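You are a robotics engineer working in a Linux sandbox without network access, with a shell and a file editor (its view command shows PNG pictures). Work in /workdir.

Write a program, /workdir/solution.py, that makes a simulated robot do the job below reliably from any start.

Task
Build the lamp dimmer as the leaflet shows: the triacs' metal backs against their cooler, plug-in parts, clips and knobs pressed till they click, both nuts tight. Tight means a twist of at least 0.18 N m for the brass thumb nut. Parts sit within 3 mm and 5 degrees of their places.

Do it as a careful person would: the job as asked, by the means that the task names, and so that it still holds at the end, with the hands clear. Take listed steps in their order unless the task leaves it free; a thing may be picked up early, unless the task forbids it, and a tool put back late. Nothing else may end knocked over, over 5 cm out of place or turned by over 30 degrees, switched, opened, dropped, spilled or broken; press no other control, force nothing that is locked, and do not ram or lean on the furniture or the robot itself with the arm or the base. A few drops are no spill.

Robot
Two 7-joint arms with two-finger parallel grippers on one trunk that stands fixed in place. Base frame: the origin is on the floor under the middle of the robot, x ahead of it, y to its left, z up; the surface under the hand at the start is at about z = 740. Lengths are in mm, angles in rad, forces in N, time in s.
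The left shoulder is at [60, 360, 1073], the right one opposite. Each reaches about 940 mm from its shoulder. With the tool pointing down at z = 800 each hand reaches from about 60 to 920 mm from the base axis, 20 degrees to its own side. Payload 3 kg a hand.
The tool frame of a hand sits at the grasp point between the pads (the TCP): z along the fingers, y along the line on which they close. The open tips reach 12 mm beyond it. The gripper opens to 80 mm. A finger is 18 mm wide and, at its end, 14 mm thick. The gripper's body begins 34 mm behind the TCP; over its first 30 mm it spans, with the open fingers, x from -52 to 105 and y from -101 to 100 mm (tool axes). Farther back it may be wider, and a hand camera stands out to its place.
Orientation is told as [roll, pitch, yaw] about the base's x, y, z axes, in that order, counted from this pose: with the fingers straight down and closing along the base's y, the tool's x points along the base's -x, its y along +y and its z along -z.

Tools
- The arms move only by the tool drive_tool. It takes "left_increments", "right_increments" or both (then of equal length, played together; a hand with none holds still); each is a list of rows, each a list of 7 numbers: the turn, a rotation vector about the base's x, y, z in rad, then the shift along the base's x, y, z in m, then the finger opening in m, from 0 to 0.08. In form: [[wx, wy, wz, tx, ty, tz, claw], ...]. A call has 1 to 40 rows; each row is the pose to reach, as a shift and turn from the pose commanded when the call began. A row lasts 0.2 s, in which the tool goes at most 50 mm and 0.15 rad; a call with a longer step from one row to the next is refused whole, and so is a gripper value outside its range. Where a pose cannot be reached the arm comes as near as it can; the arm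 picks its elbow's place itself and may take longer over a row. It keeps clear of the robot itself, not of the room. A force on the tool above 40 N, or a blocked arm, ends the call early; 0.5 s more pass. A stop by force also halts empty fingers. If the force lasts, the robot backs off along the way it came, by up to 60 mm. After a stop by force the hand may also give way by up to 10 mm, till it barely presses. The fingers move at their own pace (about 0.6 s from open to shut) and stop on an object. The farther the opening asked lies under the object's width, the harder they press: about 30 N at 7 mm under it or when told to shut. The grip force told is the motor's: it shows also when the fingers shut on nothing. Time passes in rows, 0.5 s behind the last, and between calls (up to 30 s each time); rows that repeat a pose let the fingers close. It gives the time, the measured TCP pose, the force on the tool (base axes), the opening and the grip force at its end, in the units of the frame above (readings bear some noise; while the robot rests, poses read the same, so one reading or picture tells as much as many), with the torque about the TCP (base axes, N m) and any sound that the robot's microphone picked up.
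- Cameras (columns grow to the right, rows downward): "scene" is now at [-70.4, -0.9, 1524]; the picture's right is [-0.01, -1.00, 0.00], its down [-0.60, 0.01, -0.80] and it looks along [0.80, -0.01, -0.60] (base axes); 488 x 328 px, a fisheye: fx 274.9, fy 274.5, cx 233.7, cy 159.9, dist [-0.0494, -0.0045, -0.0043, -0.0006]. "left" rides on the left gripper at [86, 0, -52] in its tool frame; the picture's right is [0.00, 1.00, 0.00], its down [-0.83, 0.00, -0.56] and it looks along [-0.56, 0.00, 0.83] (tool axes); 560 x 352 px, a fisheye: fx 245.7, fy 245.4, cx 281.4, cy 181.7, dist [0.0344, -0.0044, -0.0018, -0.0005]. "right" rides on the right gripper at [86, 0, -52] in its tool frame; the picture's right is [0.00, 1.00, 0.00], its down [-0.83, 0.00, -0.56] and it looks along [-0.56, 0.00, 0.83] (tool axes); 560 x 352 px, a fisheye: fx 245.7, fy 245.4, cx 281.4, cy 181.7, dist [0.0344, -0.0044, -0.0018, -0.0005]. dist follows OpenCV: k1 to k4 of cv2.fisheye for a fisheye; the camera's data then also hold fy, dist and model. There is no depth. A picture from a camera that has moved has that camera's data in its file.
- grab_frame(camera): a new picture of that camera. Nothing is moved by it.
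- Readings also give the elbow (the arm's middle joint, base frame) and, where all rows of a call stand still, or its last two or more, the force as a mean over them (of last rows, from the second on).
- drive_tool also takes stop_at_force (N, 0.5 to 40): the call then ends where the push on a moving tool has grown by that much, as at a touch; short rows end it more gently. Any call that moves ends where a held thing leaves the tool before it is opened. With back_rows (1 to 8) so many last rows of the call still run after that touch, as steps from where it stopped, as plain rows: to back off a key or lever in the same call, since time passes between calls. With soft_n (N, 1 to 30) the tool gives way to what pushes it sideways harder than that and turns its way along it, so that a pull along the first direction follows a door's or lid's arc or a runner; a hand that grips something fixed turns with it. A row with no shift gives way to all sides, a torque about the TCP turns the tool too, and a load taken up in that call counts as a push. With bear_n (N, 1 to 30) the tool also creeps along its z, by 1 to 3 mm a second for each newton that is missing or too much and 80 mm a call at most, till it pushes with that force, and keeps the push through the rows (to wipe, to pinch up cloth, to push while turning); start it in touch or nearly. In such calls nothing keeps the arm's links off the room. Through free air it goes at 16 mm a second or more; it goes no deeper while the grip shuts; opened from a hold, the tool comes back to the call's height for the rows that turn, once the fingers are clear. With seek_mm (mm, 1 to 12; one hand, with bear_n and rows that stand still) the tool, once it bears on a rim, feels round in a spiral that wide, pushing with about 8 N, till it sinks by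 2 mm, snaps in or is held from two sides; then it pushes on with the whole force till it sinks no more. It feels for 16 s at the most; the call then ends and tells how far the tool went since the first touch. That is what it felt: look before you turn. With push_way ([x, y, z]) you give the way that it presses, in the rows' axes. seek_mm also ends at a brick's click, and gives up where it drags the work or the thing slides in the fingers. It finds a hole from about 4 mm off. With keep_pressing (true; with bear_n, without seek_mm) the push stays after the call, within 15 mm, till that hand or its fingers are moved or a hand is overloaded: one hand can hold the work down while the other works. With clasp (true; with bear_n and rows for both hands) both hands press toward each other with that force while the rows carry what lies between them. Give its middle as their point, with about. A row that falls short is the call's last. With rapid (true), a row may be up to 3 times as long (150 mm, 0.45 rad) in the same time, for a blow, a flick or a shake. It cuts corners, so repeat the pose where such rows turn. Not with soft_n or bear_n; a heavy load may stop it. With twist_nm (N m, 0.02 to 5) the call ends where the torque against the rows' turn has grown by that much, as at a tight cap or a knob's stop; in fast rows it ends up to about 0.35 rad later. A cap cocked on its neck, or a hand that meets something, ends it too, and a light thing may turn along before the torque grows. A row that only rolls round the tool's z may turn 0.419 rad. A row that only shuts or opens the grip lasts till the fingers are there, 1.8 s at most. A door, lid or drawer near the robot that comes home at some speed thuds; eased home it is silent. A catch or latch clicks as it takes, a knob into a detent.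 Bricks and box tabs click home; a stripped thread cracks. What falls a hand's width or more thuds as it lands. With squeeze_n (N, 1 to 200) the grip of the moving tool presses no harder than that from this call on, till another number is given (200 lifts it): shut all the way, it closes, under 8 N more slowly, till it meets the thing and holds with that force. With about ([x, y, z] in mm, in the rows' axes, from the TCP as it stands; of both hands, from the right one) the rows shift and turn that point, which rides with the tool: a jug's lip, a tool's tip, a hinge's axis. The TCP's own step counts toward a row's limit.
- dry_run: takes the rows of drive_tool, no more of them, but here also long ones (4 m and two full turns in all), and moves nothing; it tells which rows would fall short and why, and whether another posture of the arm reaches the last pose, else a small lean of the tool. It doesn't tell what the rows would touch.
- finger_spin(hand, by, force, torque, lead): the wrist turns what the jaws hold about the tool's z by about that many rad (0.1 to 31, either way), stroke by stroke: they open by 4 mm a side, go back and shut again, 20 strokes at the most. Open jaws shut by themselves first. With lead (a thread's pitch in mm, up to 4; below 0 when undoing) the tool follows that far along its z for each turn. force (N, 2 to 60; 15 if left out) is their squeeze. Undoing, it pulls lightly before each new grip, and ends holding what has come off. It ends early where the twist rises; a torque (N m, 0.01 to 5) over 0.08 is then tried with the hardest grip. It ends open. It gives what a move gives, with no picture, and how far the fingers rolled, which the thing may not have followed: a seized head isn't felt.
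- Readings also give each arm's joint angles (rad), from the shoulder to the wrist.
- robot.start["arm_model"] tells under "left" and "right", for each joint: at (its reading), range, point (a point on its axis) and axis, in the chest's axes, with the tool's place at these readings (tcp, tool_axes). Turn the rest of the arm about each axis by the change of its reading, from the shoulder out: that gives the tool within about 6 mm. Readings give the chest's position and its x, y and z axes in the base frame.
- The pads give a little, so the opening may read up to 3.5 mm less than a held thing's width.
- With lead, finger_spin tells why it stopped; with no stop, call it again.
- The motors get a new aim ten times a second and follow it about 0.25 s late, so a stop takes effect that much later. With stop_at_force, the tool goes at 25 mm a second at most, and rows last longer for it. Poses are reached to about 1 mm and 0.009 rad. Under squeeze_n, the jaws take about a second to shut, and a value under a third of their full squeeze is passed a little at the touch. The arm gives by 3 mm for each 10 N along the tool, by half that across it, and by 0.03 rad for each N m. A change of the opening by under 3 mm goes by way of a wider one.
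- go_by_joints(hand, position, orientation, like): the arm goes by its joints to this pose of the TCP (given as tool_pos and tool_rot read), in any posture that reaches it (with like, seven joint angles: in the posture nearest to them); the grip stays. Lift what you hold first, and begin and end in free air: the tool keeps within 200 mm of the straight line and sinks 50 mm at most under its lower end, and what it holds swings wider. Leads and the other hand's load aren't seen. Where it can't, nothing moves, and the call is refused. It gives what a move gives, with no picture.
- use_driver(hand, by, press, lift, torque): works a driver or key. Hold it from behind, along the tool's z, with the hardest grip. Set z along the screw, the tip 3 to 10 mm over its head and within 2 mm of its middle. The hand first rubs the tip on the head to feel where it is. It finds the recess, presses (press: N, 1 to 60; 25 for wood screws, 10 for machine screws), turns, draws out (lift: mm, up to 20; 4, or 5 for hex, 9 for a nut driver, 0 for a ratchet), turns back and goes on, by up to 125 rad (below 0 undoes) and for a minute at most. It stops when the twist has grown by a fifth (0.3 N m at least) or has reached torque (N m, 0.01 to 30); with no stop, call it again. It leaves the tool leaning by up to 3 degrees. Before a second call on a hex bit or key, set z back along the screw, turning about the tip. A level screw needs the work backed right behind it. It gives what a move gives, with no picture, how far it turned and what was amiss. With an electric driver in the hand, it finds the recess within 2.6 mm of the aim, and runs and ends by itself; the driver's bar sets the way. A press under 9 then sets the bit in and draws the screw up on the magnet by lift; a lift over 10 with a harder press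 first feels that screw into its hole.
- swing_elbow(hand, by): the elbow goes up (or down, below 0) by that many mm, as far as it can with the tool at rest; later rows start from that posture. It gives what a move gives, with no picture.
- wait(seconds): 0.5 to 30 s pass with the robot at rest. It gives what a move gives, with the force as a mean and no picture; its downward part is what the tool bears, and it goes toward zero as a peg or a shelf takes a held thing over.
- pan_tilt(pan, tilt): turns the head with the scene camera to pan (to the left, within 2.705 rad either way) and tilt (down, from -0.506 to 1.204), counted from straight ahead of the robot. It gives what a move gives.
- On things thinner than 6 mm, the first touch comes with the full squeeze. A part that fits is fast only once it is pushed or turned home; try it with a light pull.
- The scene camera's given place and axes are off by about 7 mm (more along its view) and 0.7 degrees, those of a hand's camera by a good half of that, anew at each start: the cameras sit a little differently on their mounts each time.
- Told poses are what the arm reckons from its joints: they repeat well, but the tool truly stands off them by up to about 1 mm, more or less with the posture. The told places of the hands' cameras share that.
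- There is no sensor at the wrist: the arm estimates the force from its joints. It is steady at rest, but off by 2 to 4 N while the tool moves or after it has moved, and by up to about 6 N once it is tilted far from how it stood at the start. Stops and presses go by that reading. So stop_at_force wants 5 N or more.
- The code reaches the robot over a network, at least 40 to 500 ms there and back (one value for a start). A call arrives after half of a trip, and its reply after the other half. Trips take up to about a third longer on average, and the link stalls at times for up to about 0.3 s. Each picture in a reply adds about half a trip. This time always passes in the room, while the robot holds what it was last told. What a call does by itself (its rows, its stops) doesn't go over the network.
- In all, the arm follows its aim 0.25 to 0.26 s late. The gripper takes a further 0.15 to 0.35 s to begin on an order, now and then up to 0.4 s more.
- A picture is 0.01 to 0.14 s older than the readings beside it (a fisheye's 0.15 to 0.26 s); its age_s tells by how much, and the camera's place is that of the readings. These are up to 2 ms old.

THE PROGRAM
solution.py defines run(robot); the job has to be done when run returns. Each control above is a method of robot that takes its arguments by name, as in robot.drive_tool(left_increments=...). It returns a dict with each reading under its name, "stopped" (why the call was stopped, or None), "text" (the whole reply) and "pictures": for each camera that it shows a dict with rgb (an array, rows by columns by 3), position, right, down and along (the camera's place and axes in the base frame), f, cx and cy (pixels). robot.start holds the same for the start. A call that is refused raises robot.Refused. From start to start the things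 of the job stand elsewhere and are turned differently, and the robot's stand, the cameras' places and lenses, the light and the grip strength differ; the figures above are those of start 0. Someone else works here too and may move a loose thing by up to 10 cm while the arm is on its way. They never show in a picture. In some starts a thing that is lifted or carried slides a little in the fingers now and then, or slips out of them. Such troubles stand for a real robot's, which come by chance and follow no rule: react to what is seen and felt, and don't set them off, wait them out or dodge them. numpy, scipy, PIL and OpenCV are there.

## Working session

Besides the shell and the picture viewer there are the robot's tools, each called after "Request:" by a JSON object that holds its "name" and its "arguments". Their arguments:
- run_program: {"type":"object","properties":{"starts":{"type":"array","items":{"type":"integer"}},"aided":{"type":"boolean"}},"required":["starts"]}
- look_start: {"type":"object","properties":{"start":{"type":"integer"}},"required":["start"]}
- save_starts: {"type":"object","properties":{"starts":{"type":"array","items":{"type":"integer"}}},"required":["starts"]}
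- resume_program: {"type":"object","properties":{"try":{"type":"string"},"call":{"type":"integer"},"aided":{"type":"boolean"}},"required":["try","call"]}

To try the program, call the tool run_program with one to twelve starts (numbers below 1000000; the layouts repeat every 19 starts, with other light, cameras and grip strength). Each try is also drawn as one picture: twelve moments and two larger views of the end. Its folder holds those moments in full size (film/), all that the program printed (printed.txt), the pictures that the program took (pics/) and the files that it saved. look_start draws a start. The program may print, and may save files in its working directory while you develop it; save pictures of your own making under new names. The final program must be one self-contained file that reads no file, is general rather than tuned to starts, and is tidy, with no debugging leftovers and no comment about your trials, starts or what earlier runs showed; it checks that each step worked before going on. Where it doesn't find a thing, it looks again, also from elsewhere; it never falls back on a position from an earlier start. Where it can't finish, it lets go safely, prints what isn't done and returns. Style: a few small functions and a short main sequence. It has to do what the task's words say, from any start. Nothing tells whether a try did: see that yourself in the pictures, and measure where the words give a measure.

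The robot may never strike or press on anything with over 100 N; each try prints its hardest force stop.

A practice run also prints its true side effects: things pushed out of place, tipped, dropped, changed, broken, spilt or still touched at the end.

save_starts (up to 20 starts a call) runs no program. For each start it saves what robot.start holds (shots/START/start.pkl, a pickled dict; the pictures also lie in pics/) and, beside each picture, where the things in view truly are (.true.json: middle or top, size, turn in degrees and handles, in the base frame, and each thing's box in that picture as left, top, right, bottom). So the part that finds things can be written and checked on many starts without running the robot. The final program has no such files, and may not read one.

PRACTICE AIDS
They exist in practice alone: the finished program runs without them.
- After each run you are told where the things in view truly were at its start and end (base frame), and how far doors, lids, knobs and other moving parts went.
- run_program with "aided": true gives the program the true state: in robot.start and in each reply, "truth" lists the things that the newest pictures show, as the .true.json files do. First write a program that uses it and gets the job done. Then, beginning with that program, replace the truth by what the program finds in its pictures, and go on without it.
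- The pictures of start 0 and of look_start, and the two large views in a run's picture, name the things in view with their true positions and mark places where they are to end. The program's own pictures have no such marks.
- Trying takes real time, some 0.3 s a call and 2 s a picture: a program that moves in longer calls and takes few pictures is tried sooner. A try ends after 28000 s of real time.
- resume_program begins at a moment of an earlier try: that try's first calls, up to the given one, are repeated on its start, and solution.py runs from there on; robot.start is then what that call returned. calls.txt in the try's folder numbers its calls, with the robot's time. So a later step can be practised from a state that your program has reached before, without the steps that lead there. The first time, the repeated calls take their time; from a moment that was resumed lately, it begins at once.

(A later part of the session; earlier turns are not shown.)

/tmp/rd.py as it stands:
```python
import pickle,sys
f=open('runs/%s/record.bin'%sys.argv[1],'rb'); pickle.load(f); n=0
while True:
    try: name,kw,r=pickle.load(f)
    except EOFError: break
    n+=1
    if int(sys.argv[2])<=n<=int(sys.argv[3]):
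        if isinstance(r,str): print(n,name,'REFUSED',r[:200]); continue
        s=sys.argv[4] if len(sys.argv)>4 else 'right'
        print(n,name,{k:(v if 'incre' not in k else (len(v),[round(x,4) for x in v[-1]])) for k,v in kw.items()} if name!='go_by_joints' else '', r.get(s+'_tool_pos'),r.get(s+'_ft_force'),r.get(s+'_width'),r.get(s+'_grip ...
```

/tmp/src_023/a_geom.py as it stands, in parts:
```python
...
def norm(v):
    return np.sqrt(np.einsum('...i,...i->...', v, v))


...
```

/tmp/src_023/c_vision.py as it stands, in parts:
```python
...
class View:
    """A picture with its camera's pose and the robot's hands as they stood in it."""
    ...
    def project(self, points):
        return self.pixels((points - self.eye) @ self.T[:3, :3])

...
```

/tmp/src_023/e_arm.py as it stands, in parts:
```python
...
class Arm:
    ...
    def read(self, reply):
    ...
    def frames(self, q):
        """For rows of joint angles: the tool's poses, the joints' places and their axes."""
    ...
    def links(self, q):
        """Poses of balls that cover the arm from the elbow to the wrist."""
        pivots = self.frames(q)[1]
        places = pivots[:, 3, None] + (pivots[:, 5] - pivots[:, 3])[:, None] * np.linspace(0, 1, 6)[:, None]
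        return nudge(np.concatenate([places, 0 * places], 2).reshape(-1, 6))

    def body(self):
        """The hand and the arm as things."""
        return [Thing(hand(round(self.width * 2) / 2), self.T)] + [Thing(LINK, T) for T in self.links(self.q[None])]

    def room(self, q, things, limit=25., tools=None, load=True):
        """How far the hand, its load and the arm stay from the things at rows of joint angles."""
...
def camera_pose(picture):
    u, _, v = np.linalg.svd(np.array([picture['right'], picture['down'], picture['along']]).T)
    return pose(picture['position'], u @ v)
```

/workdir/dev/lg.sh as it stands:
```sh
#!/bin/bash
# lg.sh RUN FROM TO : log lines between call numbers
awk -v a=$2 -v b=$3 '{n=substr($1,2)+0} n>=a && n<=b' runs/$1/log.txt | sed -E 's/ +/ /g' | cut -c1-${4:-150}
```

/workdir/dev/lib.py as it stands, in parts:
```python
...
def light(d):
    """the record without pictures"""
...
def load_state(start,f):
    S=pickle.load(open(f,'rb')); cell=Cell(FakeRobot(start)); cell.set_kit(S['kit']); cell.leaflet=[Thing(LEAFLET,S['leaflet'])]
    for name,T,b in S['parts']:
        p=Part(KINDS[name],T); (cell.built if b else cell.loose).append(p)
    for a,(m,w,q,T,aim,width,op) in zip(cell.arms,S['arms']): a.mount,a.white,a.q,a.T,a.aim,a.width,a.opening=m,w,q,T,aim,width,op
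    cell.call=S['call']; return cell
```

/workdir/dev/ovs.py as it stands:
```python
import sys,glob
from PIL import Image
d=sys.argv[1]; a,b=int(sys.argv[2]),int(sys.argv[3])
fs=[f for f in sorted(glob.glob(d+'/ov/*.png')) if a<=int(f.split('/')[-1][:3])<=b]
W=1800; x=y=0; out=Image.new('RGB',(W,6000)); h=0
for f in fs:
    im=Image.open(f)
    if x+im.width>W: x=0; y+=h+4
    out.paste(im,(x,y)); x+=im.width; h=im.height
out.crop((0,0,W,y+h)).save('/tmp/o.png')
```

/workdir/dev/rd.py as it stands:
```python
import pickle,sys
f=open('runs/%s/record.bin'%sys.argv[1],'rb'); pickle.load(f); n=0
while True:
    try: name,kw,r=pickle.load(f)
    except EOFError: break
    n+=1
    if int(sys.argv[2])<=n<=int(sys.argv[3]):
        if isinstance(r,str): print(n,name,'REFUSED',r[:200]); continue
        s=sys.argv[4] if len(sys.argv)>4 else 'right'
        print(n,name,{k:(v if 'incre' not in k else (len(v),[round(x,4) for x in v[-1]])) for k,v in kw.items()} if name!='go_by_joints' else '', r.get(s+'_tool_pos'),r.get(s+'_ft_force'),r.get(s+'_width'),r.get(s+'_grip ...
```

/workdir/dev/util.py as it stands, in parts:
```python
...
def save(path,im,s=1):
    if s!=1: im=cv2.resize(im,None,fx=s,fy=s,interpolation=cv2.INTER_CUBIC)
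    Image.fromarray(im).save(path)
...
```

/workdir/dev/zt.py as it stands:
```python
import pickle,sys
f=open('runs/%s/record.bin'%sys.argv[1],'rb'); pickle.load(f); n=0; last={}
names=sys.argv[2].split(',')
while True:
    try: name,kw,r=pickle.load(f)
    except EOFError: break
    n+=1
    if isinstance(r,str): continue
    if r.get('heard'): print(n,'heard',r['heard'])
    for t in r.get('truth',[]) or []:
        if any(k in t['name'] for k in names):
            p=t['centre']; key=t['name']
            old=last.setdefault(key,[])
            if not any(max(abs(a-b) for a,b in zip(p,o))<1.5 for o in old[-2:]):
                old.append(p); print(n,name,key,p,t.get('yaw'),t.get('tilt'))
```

```bash
cd /workdir; dev/lg.sh 023_start41 609 740 170; python3 dev/rd.py 023_start41 546 556 right | cut -c1-220;  python3 dev/rd.py 023_start41 549 556 left | cut -c1-220
```

```text
[609] 105 put_in capac 3.1/0.56 moved 1.7 mm 3.4 deg true [0.2, 0.5, 0.6] tilt 1/5
[609] misfit [ 1. -2.3 -0.1] 5.5 -0.10738207815518308
[609] -- press_home
[614] push 15 N went 11.9 of 16.0 F [-5. 4. 13.] w 0.0 
[615] push 28 N went 0.0 of 12.0 F [1. 0. 5.] w 14.3 stop 
[616] CLIP [ t=1088 ]
[621] 106 study clip 2.0/0.48 [407, 283] true [-0.8, -0.1, 0.2] tilt 0/4
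[621] -- press_home
[625] push 15 N went 10.7 of 16.0 F [-1. -2. 10.] w 0.0 
[626] push 28 N went 0.2 of 12.0 F [-8. -6. 33.] w 0.0 
[627] CLIP [ t=1115 ]
[632] 107 study clip 1.9/0.52 [399, 256] true [0.1, -0.1, -0.1] tilt 0/3
[632] -- press_home
[636] push 15 N went 10.1 of 16.0 F [-5. 2. 13.] w 0.3 
[637] push 28 N went 0.1 of 12.0 F [-2. 0. 5.] w 0.3 stop 
[638] CHOKE [ t=1135 ]
[642] 108 study choke 2.6/0.49 [1328, 854] true [0.4, 0.8, -0.1] tilt 0/0
[642] -- press_home
[646] push 15 N went 10.9 of 16.0 F [-2. 4. 11.] w 0.3 
[647] push 28 N went 0.4 of 12.0 F [-3. 3. 5.] w 0.8 stop 
[648] CHOKE [ t=1153 ]
[653] 109 study choke 2.7/0.39 [1455] true [-0.5, -0.3, 0.8] tilt 0/1
[656] 110 study choke 2.5/0.41 [1188] true [-0.6, -0.4, 0.7] tilt 0/1
[659] 111 study choke 2.4/0.39 [1248] true [-0.5, -0.4, 0.9] tilt 0/1
[661] 112 study choke 2.4/0.40 [1213] true [-0.5, -0.4, 0.9] tilt 0/1
[661] -- press_home
[666] push 15 N went 11.2 of 16.0 F [-3. 2. 13.] w 0.3 
[667] push 28 N went 0.2 of 12.0 F [-1. 3. 6.] w 0.3 stop 
[668] FUSE [ t=1196 ]
[673] 113 study fuse 2.2/0.43 [760, 737] true [-0.2, 0.3, -7.3] tilt 0/177
[676] 114 study fuse 2.3/0.39 [851, 820] true [-0.1, 0.5, -6.9] tilt 0/180
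[679] 115 study fuse 2.3/0.42 [882, 795] true [-0.1, 0.3, -7.2] tilt 0/178
[681] 116 study fuse 2.2/0.40 [873, 813] true [-0.1, 0.3, -6.9] tilt 0/179
[681] plan 2.7+2.2 right w10/19 tilt 1 [ 4. 0. -7.] -> left w10 place tilt 10 [-3. 0. 24.]
[685] 117 grasp fuse 0.0/0.39 moved 0.3 mm 0.3 deg true [-0.2, 0.5, -6.6] tilt 0/179
[685] TROUBLE the fuse is not where it was
[685] grasp w 18.9 of 10 F [ 2. 1. -0.] g 0
[685] -- clear_hands
[692] 118 study fuse 2.6/0.45 [1058, 1054] true [-0.0, 0.0, 0.9] tilt 0/1
[694] 119 study fuse 2.4/0.41 [948, 924] true [-0.0, 0.2, -6.1] tilt 0/178
[696] 120 study fuse 2.3/0.40 [988, 960] true [-0.0, 0.0, -6.3] tilt 0/180
[699] 121 study fuse 2.3/0.37 [963, 923] true [-0.1, 0.0, -6.5] tilt 0/179
[699] plan 3.6+2.6 left w10/14 tilt 9 [-7. 0. -8.] -> right w10 place tilt 10 [ 6. -0. 22.]
[703] 122 grasp fuse -1.0/0.45 moved 0.7 mm 0.2 deg true [0.4, 0.3, -6.9] tilt 0/179
[703] TROUBLE the fuse is not where it was
[703] grasp w 14.3 of 10 F [-2. 1. 2.] g 0
[703] -- clear_hands
[712] 123 study fuse 2.2/0.47 [765, 610, 577] true [-0.5, 0.3, -7.1] tilt 0/179
[712] plan 5.3+2.9 left w24/33 tilt 49 [-0. 4. -5.] -> right w10 place tilt 10 [ 1. -0. 15.]
[717] 124 grasp fuse 1.1/0.53 moved 1.9 mm 3.9 deg true [0.7, 0.2, -5.6] tilt 0/177
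[719] 125 grasp fuse 2.9/0.36 moved 2.0 mm 3.5 deg true [1.2, 0.5, -6.1] tilt 0/174
[724] grasp w 23.5 of 24 F [-1. 4. 2.] g 21
[725] -- hand_over
[728] HEARD pop
[731] 126 in_hand fuse 2.2/0.18 moved 8.5 mm 22.1 deg true [0.3, -5.8, -4.5] tilt 36/112
[731] 127 in_hand fuse 2.1/0.27 moved 6.0 mm 49.2 deg true [2.8, -4.2, -5.7] tilt 36/127
[733] 128 grasp fuse 2.0/0.17 moved 2.0 mm 12.7 deg true [0.7, -7.3, -4.7] tilt 36/112
[733] TROUBLE the fuse is not where it was
[733] grasp w 17.8 of 10 F [3. 2. 3.] g 0
[733] -- clear_hands
[739] -- put_down
546 drive_tool {'left_increments': (8, [0.0, 0.0, 0.0, 0.0, 0.0, -0.0154, 0.0]), 'stop_at_force': 7} [307.2, 125.5, 897.8] [1.7, 1.3, -0.3] 79.7 0.0 stopped in row 4 (left hand): the force on the tool changed by as much 
547 drive_tool {'left_increments': (7, [0.0, 0.0, 0.0, 0.0, 0.0, -0.0132, 0.0]), 'stop_at_force': 15} [307.1, 125.5, 897.9] [1.7, 0.9, -0.1] 79.7 0.2 stopped in row 6 (left hand): the force on the tool changed by as much
548 drive_tool {'left_increments': (1, [0.0, 0.0, 0.0, 0.0, 0.0, 0.0, 0.019])} [307.2, 125.5, 897.8] [1.9, 1.1, 0.1] 79.7 0.1 None 
549 drive_tool {'left_increments': (4, [0.0, 0.0, 0.0, 0.0001, -0.0131, 0.0586, 0.019])} [307.2, 125.5, 897.8] [2.0, 1.4, 0.3] 79.7 0.1 None 
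550 grab_frame {'camera': 'left'} None None None None None 
551 grab_frame {'camera': 'right'} None None None None None 
552 go_by_joints  [230.3, 40.8, 941.2] [0.7, 0.9, 0.0] 79.7 0.0 None 
553 go_by_joints  [342.0, -63.6, 1104.9] [2.6, 0.8, -0.1] 79.7 0.0 stopped (right hand): the arm was blocked; the commanded pose is now the measured one 
554 drive_tool {'left_increments': (1, [0.0, 0.0, 0.0, 0.0, 0.0, 0.0, 0.019])} [341.8, -63.4, 1104.9] [2.4, 0.7, 0.3] 79.7 0.0 None 
555 go_by_joints  [341.8, -63.4, 1104.9] [2.5, 1.4, 0.9] 79.7 0.0 None 
556 drive_tool {'right_increments': (1, [0.0, 0.0, 0.0, 0.0, 0.0, 0.0, 0.08])} [341.8, -63.5, 1104.9] [1.7, 1.7, 0.7] 79.7 0.1 None 
549 drive_tool {'left_increments': (4, [0.0, 0.0, 0.0, 0.0001, -0.0131, 0.0586, 0.019])} [544.7, 68.7, 857.7] [0.7, 1.1, 0.2] 18.9 0.1 None 
550 grab_frame {'camera': 'left'} None None None None None 
551 grab_frame {'camera': 'right'} None None None None None 
552 go_by_joints  [544.7, 67.9, 858.1] [-0.2, 1.5, -0.2] 18.9 0.0 None 
553 go_by_joints  [544.9, 67.5, 858.0] [-1.7, 0.8, 0.5] 18.9 0.0 stopped (right hand): the arm was blocked; the commanded pose is now the measured one 
554 drive_tool {'left_increments': (1, [0.0, 0.0, 0.0, 0.0, 0.0, 0.0, 0.019])} [544.7, 67.6, 858.0] [-1.7, 0.9, 0.4] 18.9 0.0 None 
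555 go_by_joints  [430.4, 349.8, 1029.7] [0.5, 0.9, -0.4] 18.9 0.1 None 
556 drive_tool {'right_increments': (1, [0.0, 0.0, 0.0, 0.0, 0.0, 0.0, 0.08])} [430.6, 349.8, 1029.6] [0.5, 0.6, 0.0] 18.9 0.0 None 
```

```bash
cd /workdir; python3 dev/zt.py 023_start41 capacitor,fuse | awk '$1>470 && $1<730'; ls runs/023_start41/ov | sed -n 88,125p | tr '\n' ' '; python3 dev/ovs.py runs/023_start41 92 105
```

```text
473 drive_tool plug-in fuse [511.0, 66.0, 797.0] 90.0 1
481 drive_tool plug-in fuse [512.0, 66.0, 787.0] 90.0 2
482 heard snap
482 drive_tool plug-in fuse [512.0, 66.0, 785.0] 90.0 1
504 drive_tool mains capacitor [371.0, 108.0, 820.0] 179.0 90
505 drive_tool mains capacitor [431.0, 364.0, 757.0] 173.0 108
506 go_by_joints mains capacitor [370.0, 107.0, 890.0] 179.0 90
507 go_by_joints mains capacitor [524.0, -125.0, 959.0] -159.0 36
508 go_by_joints mains capacitor [431.0, 364.0, 757.0] 173.0 108
508 go_by_joints mains capacitor [524.0, -125.0, 889.0] -159.0 36
524 go_by_joints mains capacitor [524.0, -125.0, 959.0] -158.0 36
525 go_by_joints mains capacitor [545.0, 85.0, 827.0] -90.0 1
527 drive_tool mains capacitor [544.0, 85.0, 800.0] -90.0 2
532 grab_frame mains capacitor [431.0, 364.0, 757.0] 173.0 108
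533 drive_tool mains capacitor [545.0, 85.0, 798.0] -90.0 0
534 drive_tool mains capacitor [543.0, 85.0, 797.0] -90.0 1
535 drive_tool mains capacitor [431.0, 364.0, 757.0] 173.0 108
538 drive_tool mains capacitor [544.0, 85.0, 795.0] -90.0 2
546 drive_tool mains capacitor [544.0, 85.0, 791.0] -90.0 4
547 heard snap
547 drive_tool mains capacitor [431.0, 364.0, 757.0] 173.0 108
547 drive_tool mains capacitor [544.0, 85.0, 785.0] -90.0 4
580 drive_tool mains capacitor [544.0, 84.0, 861.0] -90.0 4
580 drive_tool plug-in fuse [515.0, 63.0, 865.0] 90.0 11
581 go_by_joints mains capacitor [431.0, 364.0, 757.0] 173.0 108
581 go_by_joints mains capacitor [545.0, 85.0, 827.0] -90.0 1
581 go_by_joints plug-in fuse [516.0, 64.0, 830.0] 90.0 12
583 drive_tool mains capacitor [544.0, 85.0, 800.0] -90.0 1
583 drive_tool plug-in fuse [513.0, 63.0, 798.0] 90.0 7
584 drive_tool mains capacitor [431.0, 364.0, 757.0] 173.0 108
588 drive_tool mains capacitor [544.0, 85.0, 797.0] -90.0 1
588 drive_tool plug-in fuse [512.0, 64.0, 793.0] 90.0 6
594 drive_tool mains capacitor [544.0, 83.0, 797.0] -90.0 1
594 drive_tool plug-in fuse [512.0, 62.0, 792.0] 90.0 6
595 drive_tool mains capacitor [431.0, 364.0, 757.0] 173.0 108
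602 drive_tool mains capacitor [544.0, 84.0, 785.0] -90.0 2
602 drive_tool plug-in fuse [512.0, 63.0, 785.0] 90.0 0
648 drive_tool mains capacitor [546.0, 84.0, 784.0] -90.0 0
659 grab_frame mains capacitor [431.0, 364.0, 757.0] 173.0 108
666 drive_tool plug-in fuse [514.0, 64.0, 785.0] 90.0 0
725 drive_tool mains capacitor [547.0, 84.0, 848.0] -90.0 19
725 drive_tool plug-in fuse [514.0, 64.0, 859.0] 90.0 0
727 go_by_joints mains capacitor [545.0, 84.0, 912.0] -90.0 28
727 go_by_joints plug-in fuse [514.0, 64.0, 929.0] 90.0 4
728 heard pop
728 go_by_joints mains capacitor [431.0, 364.0, 757.0] 173.0 108
728 go_by_joints mains capacitor [561.0, -86.0, 777.0] -73.0 5
728 go_by_joints plug-in fuse [530.0, -129.0, 877.0] 154.0 36
088_grasp_capacitor.png 089_in_hand_capacitor.png 090_in_hand_capacitor.png 091_in_hand_capacitor.png 092_in_hand_capacitor.png 093_put_in_capacitor.png 094_study_capacitor.png 095_study_capacitor.png 096_study_capacitor.png 097_study_capacitor.png 098_grasp_capacitor.png 099_grasp_capacitor.png 100_in_hand_capacitor.png 101_in_hand_capacitor.png 102_in_hand_capacitor.png 103_in_hand_capacitor.png 104_in_hand_capacitor.png 105_put_in_capacitor.png 106_study_clip.png 107_study_clip.png 108_study_choke.png 109_study_choke.png 110_study_choke.png 111_study_choke.png 112_study_choke.png 113_study_fuse.png 114_study_fuse.png 115_study_fuse.png 116_study_fuse.png 117_grasp_fuse.png 118_study_fuse.png 119_study_fuse.png 120_study_fuse.png 121_study_fuse.png 122_grasp_fuse.png 123_study_fuse.png 124_grasp_fuse.png 125_grasp_fuse.png 
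```

View /tmp/o.png

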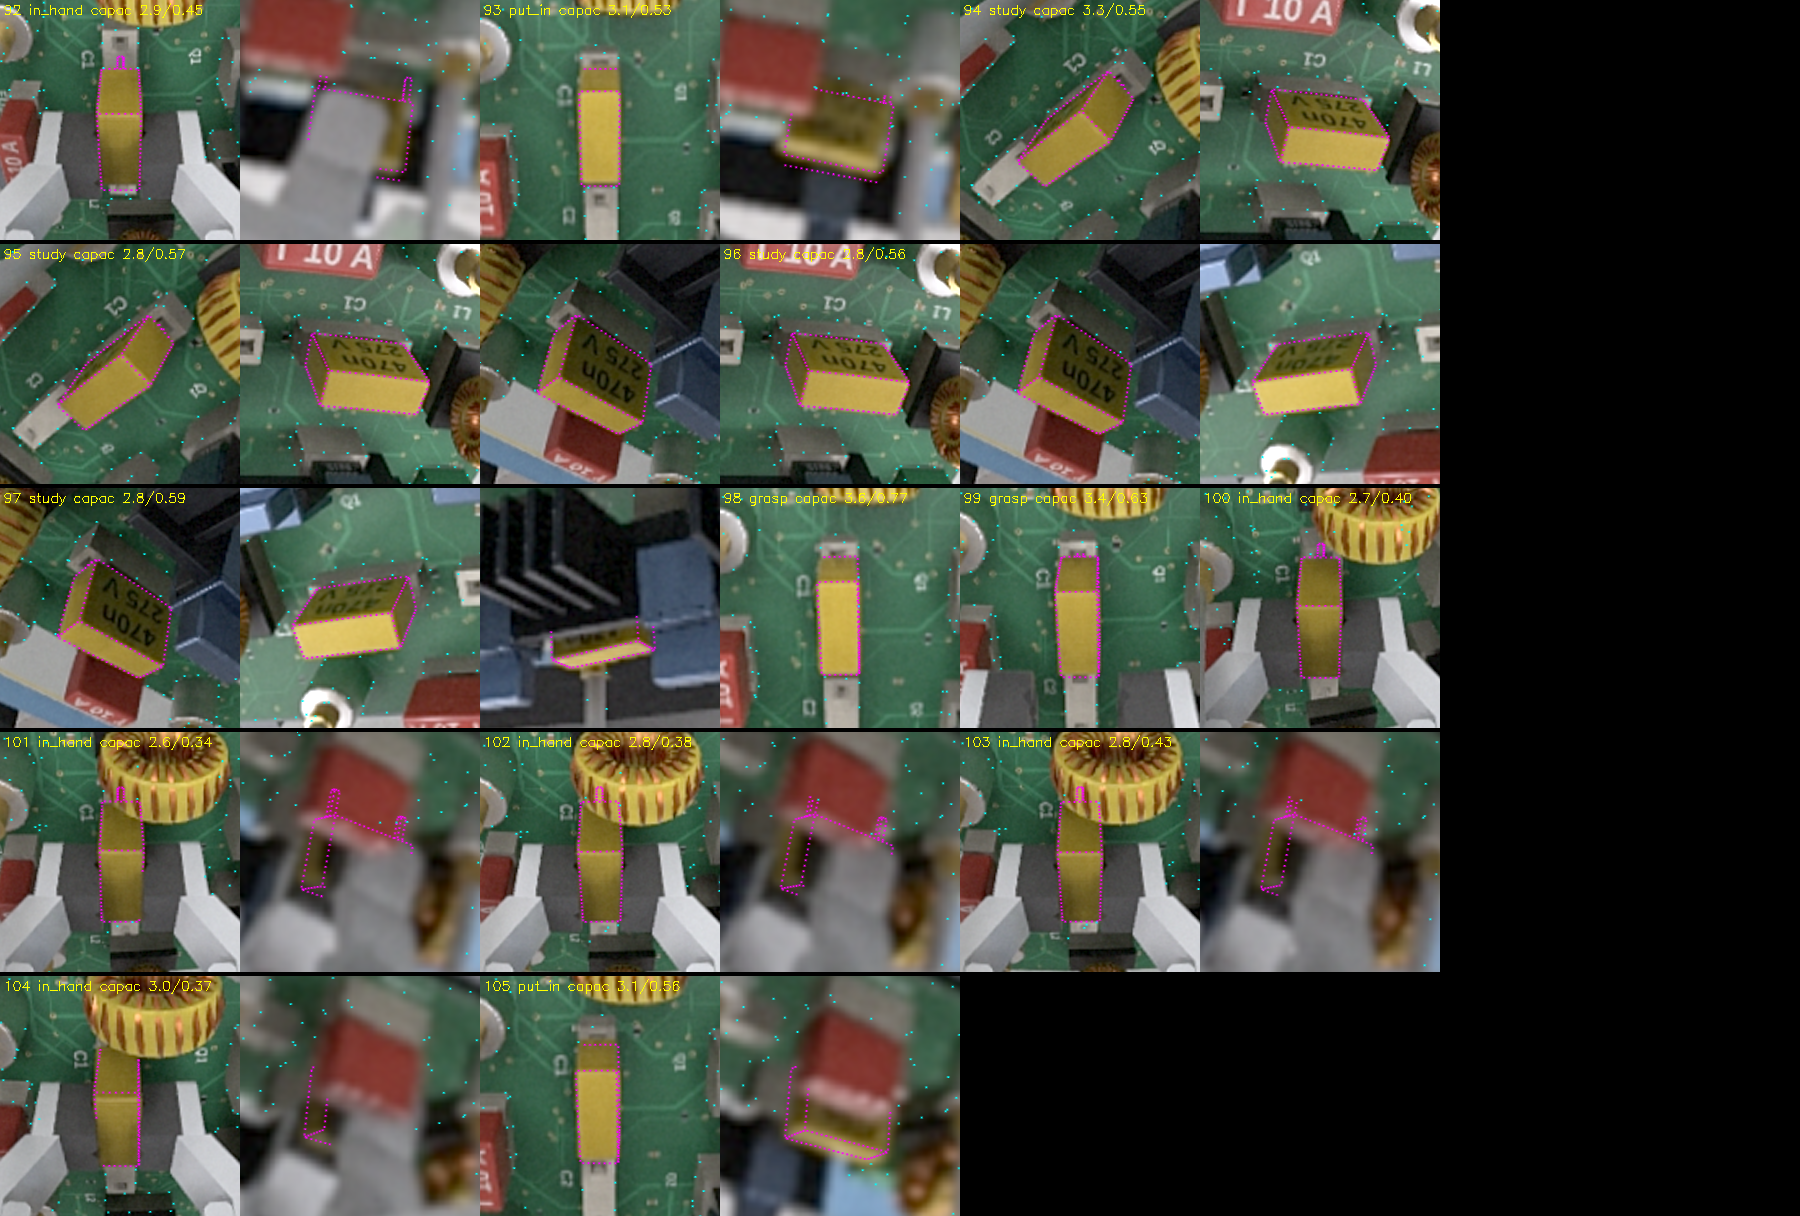

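```bash
cd /workdir; export OMP_NUM_THREADS=1 OPENBLAS_NUM_THREADS=1; cat > /tmp/t2.py <<'E'
exec(open('dev/lib.py').read())
for run,st,calls in (('023_start41',9,(526,527,528,529,530,531,551,552,553)),('023_start56',1,(52,53,54,55,56,57,58,72))):
    start,L=light('runs/'+run); cell=load_state(start,'runs/%s/state_%02d.pkl'%(run,st))
    print(run)
    for n in calls:
        name,kw,r=L[n-1]
        if isinstance(r,str): print(n,name,'REFUSED'); continue
        if 'left_tool_pos' not in r: continue
        for a in cell.arms: a.read(r)
        l,rr=cell.arms
        print(n,name,kw.get('hand'),'L',l.q.round(2),l.T[:3,3].round(),np.round(r['left_elbow']),'\n     R',rr.q.round(2),rr.T[:3,3].round(),np.round(r['right_elbow']),'room',rr.room(rr.q[None],l.body(),200).round(),l.room(l.q[None],rr.body(),200).round(), 'like',np.round(kw.get('like',0),2))
    if '41' in run: print(L[552][2]['text'][:1500])
print(cell.arms[0].limits, cell.arms[0].pivots)
E
python3 /tmp/t2.py
```

```text
023_start41
527 drive_tool None L [ 0.52  0.49  0.03  2.1  -0.29  0.67 -0.78] [544.  82. 814.] [ 251.  247. 1313.] 
     R [ 0.02 -0.5   0.01  2.68  0.    0.96  0.02] [ 430. -350. 1030.] [ -20. -361. 1390.] room [197.] [200.] like 0
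528 drive_tool None L [ 0.52  0.49  0.03  2.1  -0.29  0.67 -0.78] [544.  82. 814.] [ 251.  247. 1313.] 
     R [ 0.02 -0.5   0.01  2.68  0.    0.96  0.02] [ 430. -350. 1030.] [ -20. -361. 1390.] room [197.] [200.] like 0
529 go_by_joints right L [ 0.52  0.49  0.03  2.1  -0.29  0.67 -0.78] [544.  82. 814.] [ 251.  247. 1313.] 
     R [ 1.48  0.04  0.04  2.53  1.93 -0.39 -1.08] [230.  40. 942.] [  65. -265. 1385.] room [117.] [111.] like [ 1.62  0.04 -0.11  2.54  1.92 -0.38 -1.07]
530 go_by_joints right L [ 0.52  0.49  0.03  2.1  -0.29  0.67 -0.78] [544.  82. 814.] [ 251.  247. 1313.] 
     R [ 1.7   0.47 -0.33  2.08  2.15 -0.39 -1.35] [307. 126. 897.] [  60. -145. 1319.] room [51.] [50.] like [ 1.76  0.49 -0.41  2.06  2.25 -0.36 -1.44]
552 go_by_joints right L [ 0.54  0.42  0.05  2.06 -0.28  0.8  -0.77] [545.  68. 858.] [ 234.  252. 1327.] 
     R [ 1.62  0.04 -0.11  2.53  1.94 -0.38 -1.09] [230.  41. 941.] [  64. -265. 1385.] room [113.] [117.] like [ 1.64  0.04 -0.12  2.54  1.92 -0.38 -1.07]
553 go_by_joints right L [ 0.54  0.42  0.05  2.06 -0.28  0.8  -0.77] [545.  68. 858.] [ 235.  252. 1327.] 
     R [ 0.62 -0.64  0.01  2.74  0.97  0.82 -0.62] [ 342.  -64. 1105.] [ -40. -431. 1376.] room [76.] [75.] like [ 0.01 -1.04  0.02  2.84  0.01  1.34  0.01]
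time: 979.9
left_tool_pos: [544.9, 67.5, 858.0]
left_tool_rot: [0.0, 0.22, -1.566]
left_ft_force: [-1.7, 0.8, 0.5]
left_wrist_torque: [-0.05, -0.1, -0.13]
left_width: 18.9
left_grip_force: 0.0
left_joint angles: [0.536, 0.424, 0.047, 2.059, -0.284, 0.801, -0.773]
left_elbow: [235.1, 252.0, 1327.1]
right_tool_pos: [342.0, -63.6, 1104.9]
right_tool_rot: [0.7, -0.4, 0.494]
right_ft_force: [2.6, 0.8, -0.1]
right_wrist_torque: [0.06, 0.21, 0.03]
right_width: 79.7
right_grip_force: 0.0
right_joint angles: [0.621, -0.641, 0.007, 2.738, 0.967, 0.82, -0.625]
right_elbow: [-40.1, -431.0, 1375.9]
the right forearm leant on something, up to 74 N
chest position: [0.1, -0.2, 1073.2]
chest axes: [[1.0, 0.0, -0.0002], [0.0, 1.0, 0.0002], [0.0002, -0.0002, 1.0]]
head pan, tilt: [0.234, 0.75]
stops so far: 1
stopped (right hand): the arm was blocked; the commanded pose is now the measured one
023_start56
52 go_by_joints right L [ 0.04 -0.5  -0.01  2.68 -0.    0.96  0.03] [ 430.  350. 1030.] [ -19.  363. 1390.] 
     R [ 0.68  0.54  0.06  1.78 -0.19  0.95 -0.71] [543.  50. 887.] [ 238. -210. 1302.] room [83.] [77.] like [ 0.71  0.54  0.03  1.78 -0.18  0.95 -0.72]
54 drive_tool None L [ 0.04 -0.5  -0.01  2.68 -0.    0.96  0.03] [ 430.  350. 1030.] [ -19.  363. 1390.] 
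     R [ 0.68  0.58  0.06  1.78 -0.2   0.9  -0.7 ] [544.  50. 860.] [ 246. -203. 1291.] room [83.] [75.] like 0
55 drive_tool None L [ 0.04 -0.5  -0.01  2.68 -0.    0.96  0.03] [ 430.  350. 1030.] [ -19.  363. 1390.] 
     R [ 0.68  0.58  0.06  1.78 -0.2   0.9  -0.7 ] [544.  50. 860.] [ 246. -203. 1291.] room [83.] [75.] like 0
56 go_by_joints left L [ 1.22 -0.8  -0.31  2.84 -0.86  0.62  1.03] [ 309.   53. 1103.] [  26.  530. 1350.] 
     R [ 0.68  0.58  0.06  1.78 -0.2   0.9  -0.7 ] [544.  50. 860.] [ 246. -203. 1291.] room [49.] [46.] like [ 1.28 -0.81 -0.36  2.84 -0.9   0.65  1.06]
57 go_by_joints left L [ 0.72 -0.19  0.03  2.74 -1.61  0.13  1.8 ] [326.  26. 946.] [  74.  345. 1399.] 
     R [ 0.68  0.58  0.06  1.78 -0.2   0.9  -0.7 ] [544.  50. 860.] [ 246. -203. 1291.] room [52.] [51.] like [ 0.74 -0.19  0.02  2.74 -1.6   0.13  1.79]
[[-2.86  2.86]
 [-1.73  1.73]
 [-2.86  2.86]
 [ 0.1   3.04]
 [-2.86  2.86]
 [-0.58  3.12]
 [-3.65  2.08]] [[  60.   360.1 1073.1]
 [  60.   360.1 1073.1]
 [  46.1  361.2 1388.8]
 [ 126.9  344.7 1392.4]
 [ 497.6  270.1 1286.2]
 [ 497.6  270.1 1286.2]
 [ 583.8  252.8 1179.2]]
```

View /workdir/runs/023_start56/film.png

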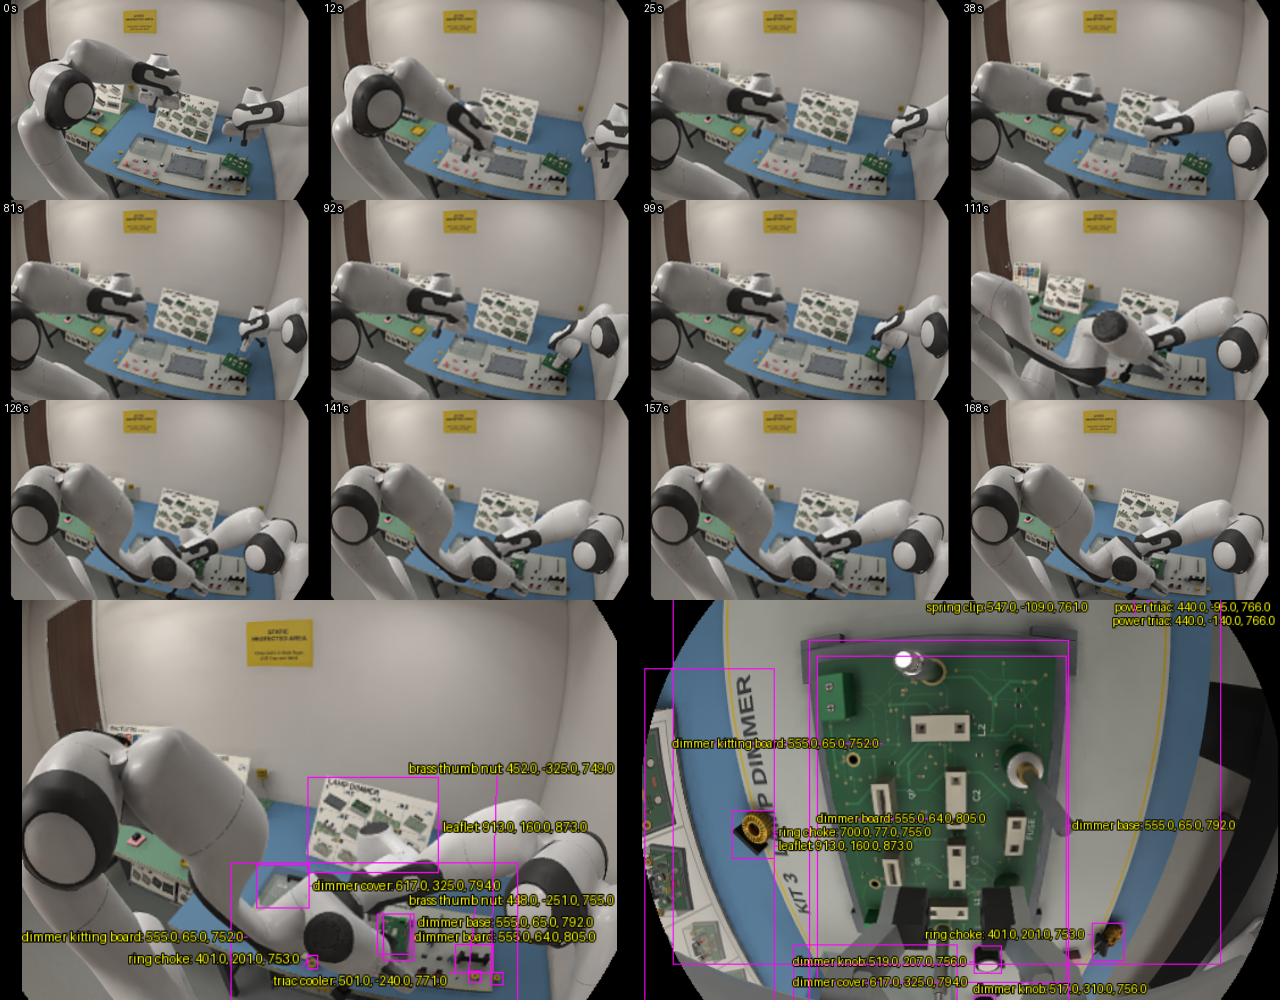

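```bash
cd /workdir; export OMP_NUM_THREADS=1 OPENBLAS_NUM_THREADS=1; cat > /tmp/t3.py <<'E'
exec(open('dev/lib.py').read())
run='023_start41'
start,L=light('runs/'+run); cell=load_state(start,'runs/%s/state_09.pkl'%run)
l,r=cell.arms
l.read(L[551][2]); r.read(L[551][2]); q0=r.q.copy(); q1=np.array(L[552][1]['like'])
print('left pivots',l.frames(l.q[None])[1][0].round())
for s in np.linspace(0,1,11):
    q=q0+(q1-q0)*s; T,p,_=r.frames(q[None]); print(round(s,1),p[0,3].round(),p[0,5].round(),p[0,6].round(),T[0,:3,3].round(),r.room(q[None],l.body(),200).round())
r.read(L[552][2]); T,p,_=r.frames(r.q[None]); print(p[0].round(),T[0].round(2))
print(L[551][2]['time'],L[552][2]['time'])
import re,collections
for d in sorted(glob.glob('runs/01[3-9]_*')+glob.glob('runs/02*')):
    if not os.path.exists(d+'/record.bin'): continue
    s,LL=light(d)
    for i,(n,k,rr) in enumerate(LL):
        if not isinstance(rr,str) and 'leant' in rr.get('text',''):
            print(d,i+1,n,[x for x in rr['text'].splitlines() if 'leant' in x],np.round(rr['left_joint angles'],2),np.round(rr['right_joint angles'],2))
E
python3 /tmp/t3.py
```

```text
left pivots [[  60.  360. 1073.]
 [  60.  360. 1073.]
 [ 172.  294. 1361.]
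 [ 234.  252. 1327.]
 [ 483.   84. 1074.]
 [ 483.   84. 1074.]
 [ 545.   46.  956.]]
0.0 [  64. -264. 1385.] [  80.   11. 1106.] [ 194.    4. 1027.] [230.  41. 941.] [113.]
0.1 [  74. -300. 1394.] [ 133.   -9. 1137.] [ 244.    6. 1055.] [275.  56. 975.] [67.]
0.2 [  74. -337. 1399.] [ 180.  -39. 1165.] [ 289.   -5. 1087.] [ 314.   56. 1012.] [30.]
0.3 [  62. -371. 1400.] [ 218.  -76. 1192.] [ 324.  -26. 1119.] [ 344.   41. 1048.] [22.]
0.4 [  39. -399. 1397.] [ 246. -119. 1215.] [ 350.  -58. 1147.] [ 366.   13. 1078.] [31.]
0.5 [   9. -420. 1390.] [ 264. -165. 1236.] [ 366.  -97. 1170.] [ 379.  -28. 1099.] [44.]
0.6 [ -28. -431. 1380.] [ 272. -211. 1254.] [ 372. -142. 1186.] [ 383.  -78. 1110.] [63.]
0.7 [ -67. -430. 1366.] [ 271. -254. 1270.] [ 369. -191. 1195.] [ 379. -138. 1111.] [82.]
0.8 [-106. -418. 1349.] [ 261. -294. 1282.] [ 358. -243. 1197.] [ 368. -205. 1105.] [116.]
0.9 [-142. -394. 1328.] [ 244. -328. 1292.] [ 339. -298. 1195.] [ 346. -278. 1097.] [138.]
1.0 [-171. -360. 1304.] [ 222. -354. 1299.] [ 310. -353. 1192.] [ 311. -353. 1092.] [178.]
[[  60. -360. 1073.]
 [  60. -360. 1073.]
 [ -94. -470. 1326.]
 [ -40. -431. 1376.]
 [ 263. -212. 1254.]
 [ 263. -212. 1254.]
 [ 346. -134. 1176.]] [[  -0.81   -0.58   -0.04  341.68]
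 [  -0.44    0.55    0.71  -63.05]
 [  -0.39    0.59   -0.7  1105.9 ]
 [   0.      0.      0.      1.  ]]
976.4 979.9
runs/023_start41 553 go_by_joints ['the right forearm leant on something, up to 74 N'] [ 0.54  0.42  0.05  2.06 -0.28  0.8  -0.77] [ 0.62 -0.64  0.01  2.74  0.97  0.82 -0.62]
runs/023_start41 736 drive_tool ['the right forearm leant on something, up to 45 N'] [ 0.77  0.48  0.04  1.97  1.86  0.36 -3.12] [-0.16  0.81 -0.04  2.07  1.43  1.91  1.1 ]
```

```bash
cd /workdir; export OMP_NUM_THREADS=1 OPENBLAS_NUM_THREADS=1; cat > /tmp/t4.py <<'E'
exec(open('dev/lib.py').read())
ims=[]
for run,st,n,film in (('023_start56',1,72,11),('023_start56',1,0,0)):
    start,L=light('runs/'+run); cell=load_state(start,'runs/%s/state_%02d.pkl'%(run,st))
    for a in cell.arms: a.read(L[n][2] if n else start)
    pic=dict(start['pictures']['scene']); f=sorted(glob.glob('runs/%s/film/*.png'%run)); print(f)
    im=np.array(Image.open(f[film]).convert('RGB')); print(im.shape,pic['rgb'].shape)
    v=View(pic,camera_pose(pic),[],np.ones(3)); im=cv2.resize(im,(976,656),interpolation=cv2.INTER_CUBIC)
    for a in cell.arms:
        T,p,ax=a.frames(a.q[None])
        for c,col in [(c,(255,0,0)) for c in a.links(a.q[None])[:,:3,3]]+[(p[0,5]+55*ax[0,5],(0,200,0))]:
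            px=v.project(c); r=78/np.sqrt(norm(c-v.eye)**2-78**2)*v.focal[0]
            cv2.circle(im,tuple((px*2).astype(int).tolist()),int(2*r),col,1,cv2.LINE_AA)
    ims.append(im)
Image.fromarray(np.hstack(ims)).save('/tmp/o.png')
E
python3 /tmp/t4.py
```

```text
['runs/023_start56/film/00_0s.png', 'runs/023_start56/film/01_12s.png', 'runs/023_start56/film/02_25s.png', 'runs/023_start56/film/03_38s.png', 'runs/023_start56/film/04_81s.png', 'runs/023_start56/film/05_92s.png', 'runs/023_start56/film/06_99s.png', 'runs/023_start56/film/07_111s.png', 'runs/023_start56/film/08_126s.png', 'runs/023_start56/film/09_141s.png', 'runs/023_start56/film/10_157s.png', 'runs/023_start56/film/11_168s.png']
(400, 640, 3) (328, 488, 3)
['runs/023_start56/film/00_0s.png', 'runs/023_start56/film/01_12s.png', 'runs/023_start56/film/02_25s.png', 'runs/023_start56/film/03_38s.png', 'runs/023_start56/film/04_81s.png', 'runs/023_start56/film/05_92s.png', 'runs/023_start56/film/06_99s.png', 'runs/023_start56/film/07_111s.png', 'runs/023_start56/film/08_126s.png', 'runs/023_start56/film/09_141s.png', 'runs/023_start56/film/10_157s.png', 'runs/023_start56/film/11_168s.png']
(400, 640, 3) (328, 488, 3)
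```

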